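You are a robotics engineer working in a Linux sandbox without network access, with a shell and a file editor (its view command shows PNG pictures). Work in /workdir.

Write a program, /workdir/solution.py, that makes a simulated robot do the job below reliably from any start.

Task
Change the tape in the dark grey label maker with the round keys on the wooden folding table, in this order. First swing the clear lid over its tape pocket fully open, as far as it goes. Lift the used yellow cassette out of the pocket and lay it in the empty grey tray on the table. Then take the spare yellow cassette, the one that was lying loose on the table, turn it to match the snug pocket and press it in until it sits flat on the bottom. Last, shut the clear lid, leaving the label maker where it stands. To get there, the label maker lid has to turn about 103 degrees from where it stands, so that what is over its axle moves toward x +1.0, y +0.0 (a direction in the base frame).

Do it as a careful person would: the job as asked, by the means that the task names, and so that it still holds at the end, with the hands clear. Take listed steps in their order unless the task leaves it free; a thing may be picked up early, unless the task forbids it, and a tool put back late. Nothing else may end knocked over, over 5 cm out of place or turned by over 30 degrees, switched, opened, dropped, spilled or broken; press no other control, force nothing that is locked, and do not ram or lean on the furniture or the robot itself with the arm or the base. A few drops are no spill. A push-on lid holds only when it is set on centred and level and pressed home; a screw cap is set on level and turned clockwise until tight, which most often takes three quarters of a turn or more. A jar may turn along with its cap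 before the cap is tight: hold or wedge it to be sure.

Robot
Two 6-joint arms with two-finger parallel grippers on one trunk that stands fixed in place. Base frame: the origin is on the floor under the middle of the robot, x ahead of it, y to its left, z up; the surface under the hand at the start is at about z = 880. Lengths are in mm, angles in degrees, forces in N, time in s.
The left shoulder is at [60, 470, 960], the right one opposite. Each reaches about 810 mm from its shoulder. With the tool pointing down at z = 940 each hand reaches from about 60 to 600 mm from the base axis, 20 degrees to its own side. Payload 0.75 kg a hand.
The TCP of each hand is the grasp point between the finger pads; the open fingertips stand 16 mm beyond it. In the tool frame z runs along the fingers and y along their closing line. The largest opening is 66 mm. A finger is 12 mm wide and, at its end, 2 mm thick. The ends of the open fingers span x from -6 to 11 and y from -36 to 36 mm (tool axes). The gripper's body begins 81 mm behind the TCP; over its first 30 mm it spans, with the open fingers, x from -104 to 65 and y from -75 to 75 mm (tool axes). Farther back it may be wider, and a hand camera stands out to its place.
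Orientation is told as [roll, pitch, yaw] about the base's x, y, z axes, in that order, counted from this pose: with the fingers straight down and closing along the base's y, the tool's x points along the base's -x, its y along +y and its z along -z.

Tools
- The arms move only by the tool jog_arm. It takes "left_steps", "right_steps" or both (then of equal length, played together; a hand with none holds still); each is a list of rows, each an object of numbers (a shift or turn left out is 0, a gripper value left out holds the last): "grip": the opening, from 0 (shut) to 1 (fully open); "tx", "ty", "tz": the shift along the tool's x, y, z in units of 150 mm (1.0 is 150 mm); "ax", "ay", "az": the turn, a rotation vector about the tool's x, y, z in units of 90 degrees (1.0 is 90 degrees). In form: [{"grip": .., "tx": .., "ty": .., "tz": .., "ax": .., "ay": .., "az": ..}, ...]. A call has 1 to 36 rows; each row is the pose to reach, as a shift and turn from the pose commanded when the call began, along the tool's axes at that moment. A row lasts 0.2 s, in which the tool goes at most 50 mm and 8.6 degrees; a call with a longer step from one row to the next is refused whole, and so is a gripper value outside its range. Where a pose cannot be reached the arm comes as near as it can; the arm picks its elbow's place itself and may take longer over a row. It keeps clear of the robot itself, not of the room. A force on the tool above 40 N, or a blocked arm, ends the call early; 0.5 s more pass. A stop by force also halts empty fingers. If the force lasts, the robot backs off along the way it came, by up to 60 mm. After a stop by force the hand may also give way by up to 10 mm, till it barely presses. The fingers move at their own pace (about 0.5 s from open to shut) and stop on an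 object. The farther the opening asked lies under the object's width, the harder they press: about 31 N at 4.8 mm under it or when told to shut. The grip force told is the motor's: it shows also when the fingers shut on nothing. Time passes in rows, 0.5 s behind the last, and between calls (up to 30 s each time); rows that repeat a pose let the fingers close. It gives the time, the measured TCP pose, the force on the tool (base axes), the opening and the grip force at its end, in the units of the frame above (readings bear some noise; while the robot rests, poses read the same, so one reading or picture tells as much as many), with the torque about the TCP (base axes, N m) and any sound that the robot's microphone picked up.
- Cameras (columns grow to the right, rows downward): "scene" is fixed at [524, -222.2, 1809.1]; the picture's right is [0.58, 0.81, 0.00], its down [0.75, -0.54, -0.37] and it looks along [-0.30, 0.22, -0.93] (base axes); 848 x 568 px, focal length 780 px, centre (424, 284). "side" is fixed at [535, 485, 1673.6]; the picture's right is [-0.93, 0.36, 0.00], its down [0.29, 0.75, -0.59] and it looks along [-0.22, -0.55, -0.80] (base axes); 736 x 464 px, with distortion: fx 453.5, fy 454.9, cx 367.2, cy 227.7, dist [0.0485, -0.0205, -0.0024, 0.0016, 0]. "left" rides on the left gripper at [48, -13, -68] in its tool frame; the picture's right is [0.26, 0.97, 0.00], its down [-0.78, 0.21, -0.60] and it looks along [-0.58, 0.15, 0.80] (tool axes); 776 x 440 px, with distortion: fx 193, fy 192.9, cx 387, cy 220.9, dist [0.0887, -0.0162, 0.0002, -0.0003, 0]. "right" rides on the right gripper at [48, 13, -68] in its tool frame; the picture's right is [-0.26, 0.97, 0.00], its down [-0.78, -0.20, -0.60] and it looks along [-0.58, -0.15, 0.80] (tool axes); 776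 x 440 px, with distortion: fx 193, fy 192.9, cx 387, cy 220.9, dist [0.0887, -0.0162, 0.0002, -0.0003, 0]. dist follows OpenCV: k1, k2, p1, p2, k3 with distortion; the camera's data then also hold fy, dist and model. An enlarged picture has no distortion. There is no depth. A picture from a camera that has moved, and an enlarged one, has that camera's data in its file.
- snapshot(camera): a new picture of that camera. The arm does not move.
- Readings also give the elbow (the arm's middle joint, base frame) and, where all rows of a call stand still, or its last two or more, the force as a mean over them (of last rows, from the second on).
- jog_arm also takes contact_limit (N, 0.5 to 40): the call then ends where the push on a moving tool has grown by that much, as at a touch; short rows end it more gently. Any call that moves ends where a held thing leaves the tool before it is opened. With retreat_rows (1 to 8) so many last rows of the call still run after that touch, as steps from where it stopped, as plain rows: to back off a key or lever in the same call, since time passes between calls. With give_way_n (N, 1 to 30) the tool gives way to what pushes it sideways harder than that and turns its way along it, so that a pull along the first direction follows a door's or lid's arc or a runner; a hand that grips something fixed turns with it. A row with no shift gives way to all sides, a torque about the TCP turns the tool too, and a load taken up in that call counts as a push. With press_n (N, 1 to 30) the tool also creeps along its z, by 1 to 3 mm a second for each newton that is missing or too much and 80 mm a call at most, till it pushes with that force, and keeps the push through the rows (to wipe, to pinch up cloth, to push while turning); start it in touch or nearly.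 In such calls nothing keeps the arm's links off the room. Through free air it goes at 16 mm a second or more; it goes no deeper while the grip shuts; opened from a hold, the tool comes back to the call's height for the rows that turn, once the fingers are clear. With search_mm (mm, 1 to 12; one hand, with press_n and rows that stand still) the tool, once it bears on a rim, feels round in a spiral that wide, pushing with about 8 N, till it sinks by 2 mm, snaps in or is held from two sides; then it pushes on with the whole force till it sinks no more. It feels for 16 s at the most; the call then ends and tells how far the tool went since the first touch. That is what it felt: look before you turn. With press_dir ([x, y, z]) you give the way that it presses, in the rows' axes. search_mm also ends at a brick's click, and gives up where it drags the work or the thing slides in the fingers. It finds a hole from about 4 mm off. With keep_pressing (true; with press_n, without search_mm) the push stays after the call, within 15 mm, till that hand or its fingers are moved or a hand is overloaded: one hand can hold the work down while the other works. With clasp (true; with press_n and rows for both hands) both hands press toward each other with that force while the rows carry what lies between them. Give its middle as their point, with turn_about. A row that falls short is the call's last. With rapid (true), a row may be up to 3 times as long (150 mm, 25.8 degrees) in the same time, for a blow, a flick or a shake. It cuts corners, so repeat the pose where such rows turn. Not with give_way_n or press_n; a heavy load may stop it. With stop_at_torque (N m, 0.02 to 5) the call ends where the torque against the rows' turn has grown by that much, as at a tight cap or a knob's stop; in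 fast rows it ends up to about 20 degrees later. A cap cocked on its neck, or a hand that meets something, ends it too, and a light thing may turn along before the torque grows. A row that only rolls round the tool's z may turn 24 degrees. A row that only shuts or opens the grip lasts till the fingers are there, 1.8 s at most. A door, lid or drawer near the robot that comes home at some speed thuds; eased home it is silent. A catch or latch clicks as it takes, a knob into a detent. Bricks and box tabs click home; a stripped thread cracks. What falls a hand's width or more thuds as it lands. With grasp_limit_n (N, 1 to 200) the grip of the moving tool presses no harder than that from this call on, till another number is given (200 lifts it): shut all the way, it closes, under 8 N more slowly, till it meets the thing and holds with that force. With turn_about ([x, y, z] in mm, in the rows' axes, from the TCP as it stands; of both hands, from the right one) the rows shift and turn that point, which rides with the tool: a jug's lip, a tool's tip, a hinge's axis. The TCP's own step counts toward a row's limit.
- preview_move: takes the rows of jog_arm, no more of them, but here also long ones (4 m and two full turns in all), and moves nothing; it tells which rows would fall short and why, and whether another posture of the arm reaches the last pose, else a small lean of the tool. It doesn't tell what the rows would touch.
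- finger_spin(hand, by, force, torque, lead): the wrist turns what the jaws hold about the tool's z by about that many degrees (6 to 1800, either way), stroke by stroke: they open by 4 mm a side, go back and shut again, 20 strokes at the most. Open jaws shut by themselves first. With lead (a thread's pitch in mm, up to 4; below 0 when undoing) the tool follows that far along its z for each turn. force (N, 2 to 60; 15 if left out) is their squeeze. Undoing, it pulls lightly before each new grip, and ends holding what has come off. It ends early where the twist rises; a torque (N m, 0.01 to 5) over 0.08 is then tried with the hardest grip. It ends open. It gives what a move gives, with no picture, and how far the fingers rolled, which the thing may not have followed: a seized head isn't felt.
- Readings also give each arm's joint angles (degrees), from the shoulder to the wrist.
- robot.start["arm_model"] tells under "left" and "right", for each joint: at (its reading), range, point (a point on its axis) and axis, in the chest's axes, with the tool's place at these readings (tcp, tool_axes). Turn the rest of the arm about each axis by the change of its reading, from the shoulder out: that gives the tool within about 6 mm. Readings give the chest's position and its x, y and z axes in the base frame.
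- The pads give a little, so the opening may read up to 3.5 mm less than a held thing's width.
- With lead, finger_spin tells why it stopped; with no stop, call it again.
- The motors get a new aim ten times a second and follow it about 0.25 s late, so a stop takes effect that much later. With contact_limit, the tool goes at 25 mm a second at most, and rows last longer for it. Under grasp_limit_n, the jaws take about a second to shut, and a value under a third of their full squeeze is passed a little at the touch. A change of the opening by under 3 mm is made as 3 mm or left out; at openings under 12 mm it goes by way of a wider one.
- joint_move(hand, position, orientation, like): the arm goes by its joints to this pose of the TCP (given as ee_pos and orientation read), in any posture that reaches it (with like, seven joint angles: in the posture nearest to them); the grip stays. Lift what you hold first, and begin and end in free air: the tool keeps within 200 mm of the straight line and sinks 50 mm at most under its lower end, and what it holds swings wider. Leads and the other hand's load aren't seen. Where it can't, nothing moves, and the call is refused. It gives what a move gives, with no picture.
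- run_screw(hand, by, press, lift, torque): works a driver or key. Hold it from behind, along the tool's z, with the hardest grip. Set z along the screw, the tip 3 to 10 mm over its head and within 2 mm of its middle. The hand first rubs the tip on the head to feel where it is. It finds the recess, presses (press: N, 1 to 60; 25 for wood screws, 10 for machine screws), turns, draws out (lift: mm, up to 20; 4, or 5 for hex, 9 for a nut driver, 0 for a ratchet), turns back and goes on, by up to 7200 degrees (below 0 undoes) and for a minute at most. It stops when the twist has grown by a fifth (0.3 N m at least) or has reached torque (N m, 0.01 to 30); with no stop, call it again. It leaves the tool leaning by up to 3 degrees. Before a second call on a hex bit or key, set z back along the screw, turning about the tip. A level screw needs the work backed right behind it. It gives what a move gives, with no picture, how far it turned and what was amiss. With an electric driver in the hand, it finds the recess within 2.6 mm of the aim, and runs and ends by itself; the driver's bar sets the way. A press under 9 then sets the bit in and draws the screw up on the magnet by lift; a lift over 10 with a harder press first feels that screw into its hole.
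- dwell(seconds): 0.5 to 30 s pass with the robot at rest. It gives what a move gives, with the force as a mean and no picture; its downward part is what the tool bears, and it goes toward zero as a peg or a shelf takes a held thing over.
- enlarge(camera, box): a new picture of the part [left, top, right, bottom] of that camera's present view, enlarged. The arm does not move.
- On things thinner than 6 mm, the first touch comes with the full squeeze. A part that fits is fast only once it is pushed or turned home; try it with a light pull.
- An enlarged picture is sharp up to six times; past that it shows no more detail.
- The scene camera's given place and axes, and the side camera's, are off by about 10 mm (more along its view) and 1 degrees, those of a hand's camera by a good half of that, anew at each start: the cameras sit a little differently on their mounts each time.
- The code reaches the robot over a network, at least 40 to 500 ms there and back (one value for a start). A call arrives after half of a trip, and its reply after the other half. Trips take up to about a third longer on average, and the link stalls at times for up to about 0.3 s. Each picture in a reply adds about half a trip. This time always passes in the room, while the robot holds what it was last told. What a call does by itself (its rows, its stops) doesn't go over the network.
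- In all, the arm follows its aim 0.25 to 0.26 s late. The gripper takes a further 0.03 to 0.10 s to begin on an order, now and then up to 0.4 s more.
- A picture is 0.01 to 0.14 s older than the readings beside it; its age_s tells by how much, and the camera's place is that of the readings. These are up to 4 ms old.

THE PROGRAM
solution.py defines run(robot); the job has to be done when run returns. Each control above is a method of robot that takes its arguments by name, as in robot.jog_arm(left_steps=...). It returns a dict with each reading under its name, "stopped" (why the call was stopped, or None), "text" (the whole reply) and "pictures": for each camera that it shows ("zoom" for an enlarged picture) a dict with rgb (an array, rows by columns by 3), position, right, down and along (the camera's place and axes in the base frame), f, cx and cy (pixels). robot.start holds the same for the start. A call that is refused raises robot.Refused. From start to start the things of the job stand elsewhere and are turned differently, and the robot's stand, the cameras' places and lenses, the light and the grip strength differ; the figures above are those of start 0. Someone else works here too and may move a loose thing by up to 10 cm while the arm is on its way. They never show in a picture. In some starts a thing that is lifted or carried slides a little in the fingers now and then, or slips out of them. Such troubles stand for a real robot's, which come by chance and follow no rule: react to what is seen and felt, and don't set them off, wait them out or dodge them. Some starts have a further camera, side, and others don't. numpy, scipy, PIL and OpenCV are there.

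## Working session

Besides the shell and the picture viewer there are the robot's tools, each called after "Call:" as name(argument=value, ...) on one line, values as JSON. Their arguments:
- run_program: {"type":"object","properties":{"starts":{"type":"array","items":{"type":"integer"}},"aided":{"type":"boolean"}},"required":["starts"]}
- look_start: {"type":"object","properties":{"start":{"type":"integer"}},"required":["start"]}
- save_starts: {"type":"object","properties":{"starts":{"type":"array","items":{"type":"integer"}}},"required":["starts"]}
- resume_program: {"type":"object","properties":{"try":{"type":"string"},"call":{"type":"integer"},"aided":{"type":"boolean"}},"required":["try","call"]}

Start 0 reads:
clock: 0.0
left_ee_pos: [306.4, 177.7, 1098.7]
left_orientation: [0.5, 0.6, 0.0]
left_ft_force: [0.5, -0.3, 0.5]
left_moment: [-0.02, -0.03, -0.03]
left_width: 65.9
left_finger_force: 0.1
left_joint angles: [49.8, 5.6, 0.0, 75.7, 0.2, 99.5, 49.7]
left_elbow: [116.8, 402.9, 1252.9]
right_ee_pos: [287.8, -35.6, 1096.9]
right_orientation: [-0.6, 0.3, 0.1]
right_ft_force: [-1.5, -3.6, -2.3]
right_moment: [0.06, -0.02, -0.02]
right_width: 65.9
right_finger_force: 0.1
right_joint angles: [62.3, 34.8, 0.0, 30.6, 0.0, 115.3, 62.2]
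right_elbow: [161.9, -275.0, 1172.1]
chest position: [0.0, -0.2, 960.0]
chest axes: [[1.0, 0.0, 0.0], [0.0, 1.0, 0.0], [0.0, 0.0, 1.0]]
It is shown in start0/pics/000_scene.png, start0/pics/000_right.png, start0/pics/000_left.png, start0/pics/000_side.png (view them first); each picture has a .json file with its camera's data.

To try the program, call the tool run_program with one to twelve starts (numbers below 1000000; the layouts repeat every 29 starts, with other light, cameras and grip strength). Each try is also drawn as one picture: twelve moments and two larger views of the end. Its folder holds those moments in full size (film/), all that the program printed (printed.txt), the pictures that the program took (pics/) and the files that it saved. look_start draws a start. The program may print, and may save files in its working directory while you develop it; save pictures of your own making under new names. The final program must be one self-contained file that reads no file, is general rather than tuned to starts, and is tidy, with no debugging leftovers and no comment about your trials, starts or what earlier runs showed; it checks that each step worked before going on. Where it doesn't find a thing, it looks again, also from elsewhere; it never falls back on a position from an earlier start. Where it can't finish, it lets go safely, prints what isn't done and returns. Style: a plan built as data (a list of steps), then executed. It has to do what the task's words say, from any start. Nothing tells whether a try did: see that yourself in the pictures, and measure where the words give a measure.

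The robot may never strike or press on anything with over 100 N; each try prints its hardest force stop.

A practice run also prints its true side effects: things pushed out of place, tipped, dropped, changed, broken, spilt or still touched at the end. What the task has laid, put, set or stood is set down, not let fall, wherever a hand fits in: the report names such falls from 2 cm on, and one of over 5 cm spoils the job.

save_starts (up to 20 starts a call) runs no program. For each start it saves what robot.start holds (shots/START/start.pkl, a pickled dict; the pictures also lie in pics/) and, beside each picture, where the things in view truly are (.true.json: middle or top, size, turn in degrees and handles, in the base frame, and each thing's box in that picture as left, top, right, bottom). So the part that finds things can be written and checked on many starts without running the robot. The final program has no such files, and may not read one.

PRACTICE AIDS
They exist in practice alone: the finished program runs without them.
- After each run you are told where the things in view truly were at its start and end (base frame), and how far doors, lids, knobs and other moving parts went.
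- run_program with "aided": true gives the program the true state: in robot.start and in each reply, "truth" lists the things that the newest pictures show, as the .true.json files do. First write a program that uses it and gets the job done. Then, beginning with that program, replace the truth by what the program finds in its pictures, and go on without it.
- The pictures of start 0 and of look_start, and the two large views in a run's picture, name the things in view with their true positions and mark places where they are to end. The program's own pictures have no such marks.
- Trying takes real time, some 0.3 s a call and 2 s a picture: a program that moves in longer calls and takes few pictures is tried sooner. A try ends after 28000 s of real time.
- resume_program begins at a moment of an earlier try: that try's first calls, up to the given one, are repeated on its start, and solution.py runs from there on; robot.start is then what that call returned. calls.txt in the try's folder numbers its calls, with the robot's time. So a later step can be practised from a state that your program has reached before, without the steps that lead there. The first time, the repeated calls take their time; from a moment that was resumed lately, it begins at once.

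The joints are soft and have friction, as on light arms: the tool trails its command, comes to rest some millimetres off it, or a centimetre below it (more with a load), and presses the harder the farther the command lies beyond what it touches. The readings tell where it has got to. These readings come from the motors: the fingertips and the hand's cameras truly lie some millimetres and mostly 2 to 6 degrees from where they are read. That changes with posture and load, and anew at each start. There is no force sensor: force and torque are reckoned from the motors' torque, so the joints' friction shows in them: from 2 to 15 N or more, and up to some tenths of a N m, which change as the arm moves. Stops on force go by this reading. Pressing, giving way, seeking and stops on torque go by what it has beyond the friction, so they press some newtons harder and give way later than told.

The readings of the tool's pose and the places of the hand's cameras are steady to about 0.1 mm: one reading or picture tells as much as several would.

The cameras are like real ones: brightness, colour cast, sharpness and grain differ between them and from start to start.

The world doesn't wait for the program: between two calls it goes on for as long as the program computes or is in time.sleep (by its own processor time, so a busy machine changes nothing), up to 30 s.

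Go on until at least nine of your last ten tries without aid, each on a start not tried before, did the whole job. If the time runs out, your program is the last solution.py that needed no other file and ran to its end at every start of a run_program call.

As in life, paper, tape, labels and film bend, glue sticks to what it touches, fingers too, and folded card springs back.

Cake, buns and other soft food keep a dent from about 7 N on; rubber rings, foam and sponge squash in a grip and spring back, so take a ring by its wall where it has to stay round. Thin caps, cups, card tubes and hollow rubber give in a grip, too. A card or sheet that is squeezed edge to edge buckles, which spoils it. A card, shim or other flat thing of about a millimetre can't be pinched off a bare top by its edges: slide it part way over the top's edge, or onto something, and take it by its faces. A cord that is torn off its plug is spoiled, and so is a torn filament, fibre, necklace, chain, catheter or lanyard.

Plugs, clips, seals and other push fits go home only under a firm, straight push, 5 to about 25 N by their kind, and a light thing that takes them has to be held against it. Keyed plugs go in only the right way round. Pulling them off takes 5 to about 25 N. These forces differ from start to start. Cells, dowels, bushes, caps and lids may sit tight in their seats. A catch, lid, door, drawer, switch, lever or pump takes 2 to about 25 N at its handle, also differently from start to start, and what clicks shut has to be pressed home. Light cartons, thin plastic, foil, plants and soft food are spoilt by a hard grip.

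```bash
cd /workdir; ls -laR . | head -50; cat start0/pics/*.json; nproc; python3 -c "import cv2, scipy, numpy; print(cv2.__version__, scipy.__version__, numpy.__version__)"; pip list 2>/dev/null
```

```text
.:
total 16
drwxr-xr-x  4 agent agent 4096 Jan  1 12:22 .
drwxr-xr-x 22 root  root  4096 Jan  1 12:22 ..
drwxr-xr-x  2 agent agent 4096 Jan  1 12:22 pics
drwxr-xr-x  3 agent agent 4096 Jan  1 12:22 start0

./pics:
total 8
drwxr-xr-x 2 agent agent 4096 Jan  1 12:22 .
drwxr-xr-x 4 agent agent 4096 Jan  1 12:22 ..

./start0:
total 12
drwxr-xr-x 3 agent agent 4096 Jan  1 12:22 .
drwxr-xr-x 4 agent agent 4096 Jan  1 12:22 ..
drwxr-xr-x 2 agent agent 4096 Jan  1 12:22 pics

./start0/pics:
total 2172
drwxr-xr-x 2 agent agent   4096 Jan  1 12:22 .
drwxr-xr-x 3 agent agent   4096 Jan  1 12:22 ..
-rw-r--r-- 1 agent agent    273 Jan  1  1970 000_left.json
-rw-r--r-- 1 agent agent 511921 Jan  1  1970 000_left.png
-rw-r--r-- 1 agent agent    276 Jan  1  1970 000_right.json
-rw-r--r-- 1 agent agent 436812 Jan  1  1970 000_right.png
-rw-r--r-- 1 agent agent    196 Jan  1  1970 000_scene.json
-rw-r--r-- 1 agent agent 740362 Jan  1  1970 000_scene.png
-rw-r--r-- 1 agent agent    274 Jan  1  1970 000_side.json
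-rw-r--r-- 1 agent agent 506444 Jan  1  1970 000_side.png
{"position": [260.0, 164.4, 1166.9], "right": [-0.2536, 0.9672, 0.01], "down": [0.7819, 0.1989, 0.5909], "along": [0.5696, 0.1576, -0.8067], "f": 193.0, "cx": 387.0, "cy": 220.9, "fy": 192.9, "dist": [0.0887, -0.0162, 0.0002, -0.0003, 0], "model": "radial", "age_s": 0.105}{"position": [240.6, -22.4, 1163.7], "right": [0.2555, 0.9668, -0.0124], "down": [0.7789, -0.1982, 0.595], "along": [0.5728, -0.1617, -0.8036], "f": 193.0, "cx": 387.0, "cy": 220.9, "fy": 192.9, "dist": [0.0887, -0.0162, 0.0002, -0.0003, 0], "model": "radial", "age_s": 0.115}{"position": [524.0, -222.2, 1809.1], "right": [0.5847, 0.8112, 0.0], "down": [0.7521, -0.5421, -0.3748], "along": [-0.3041, 0.2192, -0.9271], "f": 780.3, "cx": 424.0, "cy": 284.0, "age_s": 0.096}{"position": [535.0, 485.0, 1673.6], "right": [-0.9315, 0.3638, 0.0], "down": [0.2924, 0.7487, -0.595], "along": [-0.2165, -0.5542, -0.8037], "f": 453.5, "cx": 367.2, "cy": 227.7, "fy": 454.9, "dist": [0.0485, -0.0205, -0.0024, 0.0016, 0], "model": "radial", "age_s": 0.102}2
4.12.0 1.16.1 2.3.5
```

View /workdir/start0/pics/000_scene.png

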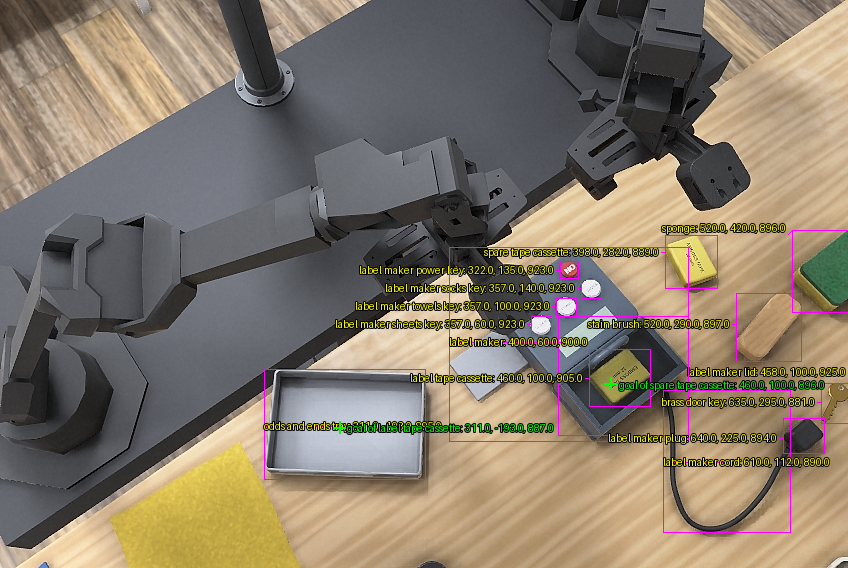

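View /workdir/start0/pics/000_right.png

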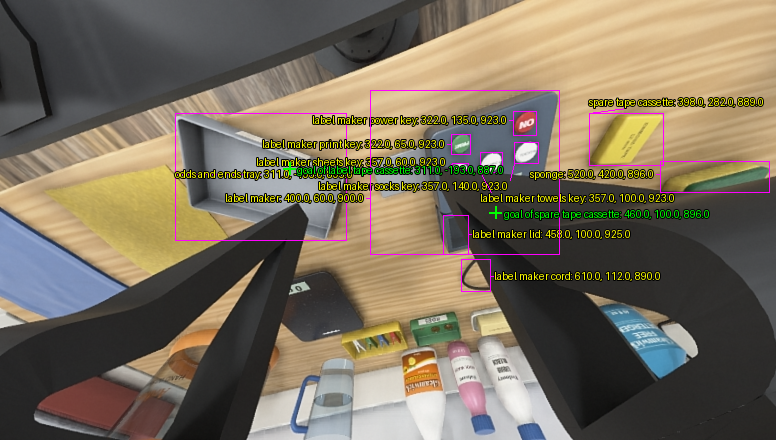

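View /workdir/start0/pics/000_left.png

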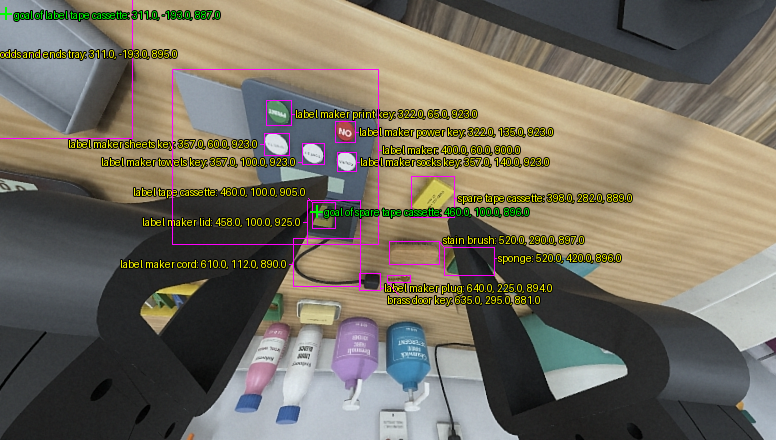

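View /workdir/start0/pics/000_side.png

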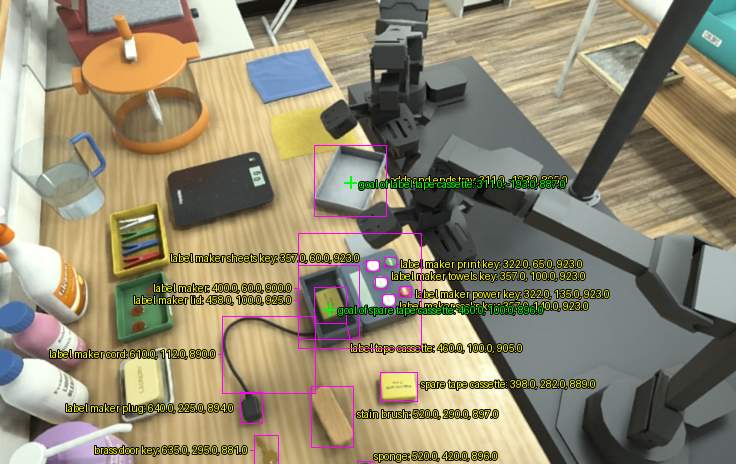

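Call:
save_starts(starts=[0,1,2,3,4,5,6,7,8,9,10,11,12,13,14,15,16,17,18,19])

```text
shots/0: start.pkl, pics/000_scene.true.json, pics/000_right.true.json, pics/000_left.true.json, pics/000_side.true.json
shots/1: start.pkl, pics/000_scene.true.json, pics/000_right.true.json, pics/000_left.true.json, pics/000_side.true.json
shots/2: start.pkl, pics/000_scene.true.json, pics/000_right.true.json, pics/000_left.true.json, pics/000_side.true.json
shots/3: start.pkl, pics/000_scene.true.json, pics/000_right.true.json, pics/000_left.true.json, pics/000_side.true.json
shots/4: start.pkl, pics/000_scene.true.json, pics/000_right.true.json, pics/000_left.true.json, pics/000_side.true.json
shots/5: start.pkl, pics/000_scene.true.json, pics/000_right.true.json, pics/000_left.true.json, pics/000_side.true.json
shots/6: start.pkl, pics/000_scene.true.json, pics/000_right.true.json, pics/000_left.true.json, pics/000_side.true.json
shots/7: start.pkl, pics/000_scene.true.json, pics/000_right.true.json, pics/000_left.true.json, pics/000_side.true.json
shots/8: start.pkl, pics/000_scene.true.json, pics/000_right.true.json, pics/000_left.true.json, pics/000_side.true.json
shots/9: start.pkl, pics/000_scene.true.json, pics/000_right.true.json, pics/000_left.true.json, pics/000_side.true.json
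shots/10: start.pkl, pics/000_scene.true.json, pics/000_right.true.json, pics/000_left.true.json, pics/000_side.true.json
shots/11: start.pkl, pics/000_scene.true.json, pics/000_right.true.json, pics/000_left.true.json, pics/000_side.true.json
shots/12: start.pkl, pics/000_scene.true.json, pics/000_right.true.json, pics/000_left.true.json, pics/000_side.true.json
shots/13: start.pkl, pics/000_scene.true.json, pics/000_right.true.json, pics/000_left.true.json, pics/000_side.true.json
shots/14: start.pkl, pics/000_scene.true.json, pics/000_right.true.json, pics/000_left.true.json, pics/000_side.true.json
shots/15: start.pkl, pics/000_scene.true.json, pics/000_right.true.json, pics/000_left.true.json, pics/000_side.true.json
shots/16: start.pkl, pics/000_scene.true.json, pics/000_right.true.json, pics/000_left.true.json, pics/000_side.true.json
shots/17: start.pkl, pics/000_scene.true.json, pics/000_right.true.json, pics/000_left.true.json, pics/000_side.true.json
shots/18: start.pkl, pics/000_scene.true.json, pics/000_right.true.json, pics/000_left.true.json, pics/000_side.true.json
shots/19: start.pkl, pics/000_scene.true.json, pics/000_right.true.json, pics/000_left.true.json, pics/000_side.true.json
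```

```bash
cd /workdir; ls shots/0 shots/0/pics; python3 -c "
import pickle,json
s=pickle.load(open('shots/0/start.pkl','rb'))
for k,v in s.items():
    if k=='pictures':
        for c,p in v.items(): print(c,{a:(b if a!='rgb' else b.shape) for a,b in p.items()})
    else: print(k,':',v)
"; cat shots/0/pics/000_scene.true.json
```

```text
shots/0:
pics
start.pkl

shots/0/pics:
000_left.json
000_left.png
000_left.true.json
000_right.json
000_right.png
000_right.true.json
000_scene.json
000_scene.png
000_scene.true.json
000_side.json
000_side.png
000_side.true.json
stopped : None
text : clock: 0.0
left_ee_pos: [306.4, 177.7, 1098.7]
left_orientation: [0.5, 0.6, 0.0]
left_ft_force: [0.5, -0.3, 0.5]
left_moment: [-0.02, -0.03, -0.03]
left_width: 65.9
left_finger_force: 0.1
left_joint angles: [49.8, 5.6, 0.0, 75.7, 0.2, 99.5, 49.7]
left_elbow: [116.8, 402.9, 1252.9]
right_ee_pos: [287.8, -35.6, 1096.9]
right_orientation: [-0.6, 0.3, 0.1]
right_ft_force: [-1.5, -3.6, -2.3]
right_moment: [0.06, -0.02, -0.02]
right_width: 65.9
right_finger_force: 0.1
right_joint angles: [62.3, 34.8, 0.0, 30.6, 0.0, 115.3, 62.2]
right_elbow: [161.9, -275.0, 1172.1]
chest position: [0.0, -0.2, 960.0]
chest axes: [[1.0, 0.0, 0.0], [0.0, 1.0, 0.0], [0.0, 0.0, 1.0]]
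clock : 0.0
left_ee_pos : [306.4, 177.7, 1098.7]
left_orientation : [0.5, 0.6, 0.0]
left_ft_force : [0.5, -0.3, 0.5]
left_moment : [-0.02, -0.03, -0.03]
left_width : 65.9
left_finger_force : 0.1
left_joint angles : [49.8, 5.6, 0.0, 75.7, 0.2, 99.5, 49.7]
left_elbow : [116.8, 402.9, 1252.9]
right_ee_pos : [287.8, -35.6, 1096.9]
right_orientation : [-0.6, 0.3, 0.1]
right_ft_force : [-1.5, -3.6, -2.3]
right_moment : [0.06, -0.02, -0.02]
right_width : 65.9
right_finger_force : 0.1
right_joint angles : [62.3, 34.8, 0.0, 30.6, 0.0, 115.3, 62.2]
right_elbow : [161.9, -275.0, 1172.1]
chest position : [0.0, -0.2, 960.0]
chest axes : [[1.0, 0.0, 0.0], [0.0, 1.0, 0.0], [0.0, 0.0, 1.0]]
scene {'position': array([ 524. , -222.2, 1809.1]), 'right': array([0.5847, 0.8112, 0.    ]), 'down': array([ 0.7521, -0.5421, -0.3748]), 'along': array([-0.3041,  0.2192, -0.9271]), 'f': 780.3, 'cx': 424.0, 'cy': 284.0, 'age_s': 0.096, 'rgb': (568, 848, 3)}
right {'position': array([ 240.6,  -22.4, 1163.7]), 'right': array([ 0.2555,  0.9668, -0.0124]), 'down': array([ 0.7789, -0.1982,  0.595 ]), 'along': array([ 0.5728, -0.1617, -0.8036]), 'f': 193.0, 'cx': 387.0, 'cy': 220.9, 'fy': 192.9, 'dist': array([ 0.0887, -0.0162,  0.0002, -0.0003,  0.    ]), 'model': 'radial', 'age_s': 0.115, 'rgb': (440, 776, 3)}
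left {'position': array([ 260. ,  164.4, 1166.9]), 'right': array([-0.2536,  0.9672,  0.01  ]), 'down': array([0.7819, 0.1989, 0.5909]), 'along': array([ 0.5696,  0.1576, -0.8067]), 'f': 193.0, 'cx': 387.0, 'cy': 220.9, 'fy': 192.9, 'dist': array([ 0.0887, -0.0162,  0.0002, -0.0003,  0.    ]), 'model': 'radial', 'age_s': 0.105, 'rgb': (440, 776, 3)}
side {'position': array([ 535. ,  485. , 1673.6]), 'right': array([-0.9315,  0.3638,  0.    ]), 'down': array([ 0.2924,  0.7487, -0.595 ]), 'along': array([-0.2165, -0.5542, -0.8037]), 'f': 453.5, 'cx': 367.2, 'cy': 227.7, 'fy': 454.9, 'dist': array([ 0.0485, -0.0205, -0.0024,  0.0016,  0.    ]), 'model': 'radial', 'age_s': 0.102, 'rgb': (464, 736, 3)}
arm_model : {'left': {'at': [49.77, 5.57, 0.0, 75.68, 0.17, 99.51, 49.71], 'range': [[-175.0, 175.0], [-104.0, 70.0], [0.0, 0.0], [2.0, 178.0], [-175.0, 175.0], [-105.0, 126.0], [-175.0, 175.0]], 'point': [[60.0, 470.0, -48.0], [60.0, 470.0, 0.0], [60.0, 470.0, 0.0], [117.1, 402.5, 292.8], [244.8, 251.6, 323.2], [308.6, 176.1, 338.5], [307.5, 177.0, 233.7]], 'axis': [[0.0, 0.0, -1.0], [0.7635, 0.6458, 0.0], [0.0, 0.0, 0.0], [0.7635, 0.6458, 0.0], [-0.6383, 0.7546, -0.1522], [0.7638, 0.6455, -0.0029], [0.0108, -0.0082, 0.9999]], 'slides': [False, False, False, False, False, False, False], 'tcp': [306.5, 177.8, 138.7], 'tool_axes': [[-1.0, 0.0007, 0.01], [0.0008, 1.0, 0.0082], [-0.01, 0.0082, -0.9999]]}, 'right': {'at': [62.31, 34.83, 0.0, 30.62, 0.03, 115.29, 62.18], 'range': [[-175.0, 175.0], [-104.0, 70.0], [0.0, 0.0], [2.0, 178.0], [-175.0, 175.0], [-105.0, 126.0], [-175.0, 175.0]], 'point': [[60.0, -470.0, -48.1], [60.0, -470.0, 0.0], [60.0, -470.0, 0.0], [162.3, -275.0, 212.2], [246.8, -113.9, 295.3], [289.1, -33.3, 336.9], [288.4, -34.5, 232.1]], 'axis': [[0.0, 0.0, 1.0],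 [-0.8855, 0.4646, 0.0], [0.0, 0.0, 0.0], [-0.8855, 0.4646, 0.0], [0.4226, 0.8055, 0.4154], [-0.8856, 0.4644, 0.0005], [-0.0065, -0.0112, -0.9999]], 'slides': [False, False, False, False, False, False, False], 'tcp': [287.9, -35.6, 137.1], 'tool_axes': [[-1.0, -0.0018, 0.0057], [-0.0019, 0.9999, -0.0112], [-0.0057, -0.0112, -0.9999]]}}
{"time_s": 0.0, "things": [{"name": "label maker lid", "centre": [458.0, 100.0, 925.0], "handles": [[432.0, 100.0, 945.0]], "moves": "turns", "axis": [0.0, 1.0, 0.0], "pivot": [502.0, 100.0, 925.0], "now": -0.0, "shut_open": [0.0, 105.0], "box": [558, 316, 688, 435]}, {"name": "label tape cassette", "centre": [460.0, 100.0, 905.0], "size": [60.0, 44.0, 18.0], "yaw": -90.0, "tilt": 0, "foot_top_z": [896.0, 914.0], "box": [589, 349, 650, 406]}, {"name": "odds and ends tray", "centre": [311.0, -193.0, 895.0], "size": [180.0, 120.0, 30.0], "yaw": -128.0, "tilt": 0, "foot_top_z": [880.0, 910.0], "box": [264, 369, 425, 479]}, {"name": "spare tape cassette", "centre": [398.0, 282.0, 889.0], "size": [60.0, 44.0, 18.0], "yaw": -17.0, "tilt": 0, "foot_top_z": [880.0, 898.0], "box": [665, 235, 717, 288]}, {"name": "label maker tape bay", "top": [460.0, 100.0, 896.0], "size": [120.0, 64.0], "yaw": -90.0}, {"name": "label maker power key", "centre": [322.0, 135.0, 923.0], "handles": [[322.0, 135.0, 926.0]], "moves": "slides", "axis": [0.0, 0.0, -1.0], "now": -0.0, "shut_open": [0.0, 4.0], "box": [560, 261, 578, 278]}, {"name": "label maker socks key", "centre": [357.0, 140.0, 923.0], "handles": [[357.0, 140.0, 926.0]], "moves": "slides", "axis": [0.0, 0.0, -1.0], "now": -0.0, "shut_open": [0.0, 4.0], "box": [581, 279, 601, 298]}, {"name": "label maker towels key", "centre": [357.0, 100.0, 923.0], "handles": [[357.0, 100.0, 926.0]], "moves": "slides", "axis":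 [0.0, 0.0, -1.0], "now": -0.0, "shut_open": [0.0, 4.0], "box": [556, 298, 576, 316]}, {"name": "label maker print key", "centre": [322.0, 65.0, 923.0], "handles": [[322.0, 65.0, 926.0]], "moves": "slides", "axis": [0.0, 0.0, -1.0], "now": -0.0, "shut_open": [0.0, 4.0]}, {"name": "label maker sheets key", "centre": [357.0, 60.0, 923.0], "handles": [[357.0, 60.0, 926.0]], "moves": "slides", "axis": [0.0, 0.0, -1.0], "now": -0.0, "shut_open": [0.0, 4.0], "box": [531, 316, 551, 335]}, {"name": "label maker", "centre": [400.0, 60.0, 900.0], "size": [220.0, 200.0, 40.0], "yaw": -90.0, "tilt": 0, "foot_top_z": [880.0, 920.0], "box": [449, 247, 688, 441]}, {"name": "stain brush", "centre": [520.0, 290.0, 897.0], "size": [95.0, 36.0, 34.0], "yaw": -80.0, "tilt": 0, "foot_top_z": [880.0, 914.0], "box": [736, 293, 801, 361]}, {"name": "label maker cord", "centre": [610.0, 112.0, 890.0], "corners": [[640.0, 202.0, 898.0], [504.0, 140.0, 889.0], [614.0, 62.0, 886.0], [659.0, 84.0, 889.0]], "top_z": 899.0, "box": [663, 390, 790, 532]}, {"name": "sponge", "centre": [520.0, 420.0, 896.0], "corners": [[550.0, 465.0, 883.0], [490.0, 465.0, 883.0], [490.0, 375.0, 909.0], [550.0, 375.0, 883.0]], "top_z": 912.0, "box": [792, 230, 848, 312]}, {"name": "label maker plug", "centre": [640.0, 225.0, 894.0], "size": [28.0, 44.0, 28.0], "yaw": 0.0, "tilt": 0, "foot_top_z": [880.0, 908.0], "box": [783, 418, 824, 453]}, {"name": "brass door key", "centre": [635.0, 295.0, 881.0], "size": [55.0, 24.0, 3.0], "yaw": -70.0, "tilt": 0, "foot_top_z": [880.0, 883.0], "box": [821, 383, 848, 423]}]}
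```

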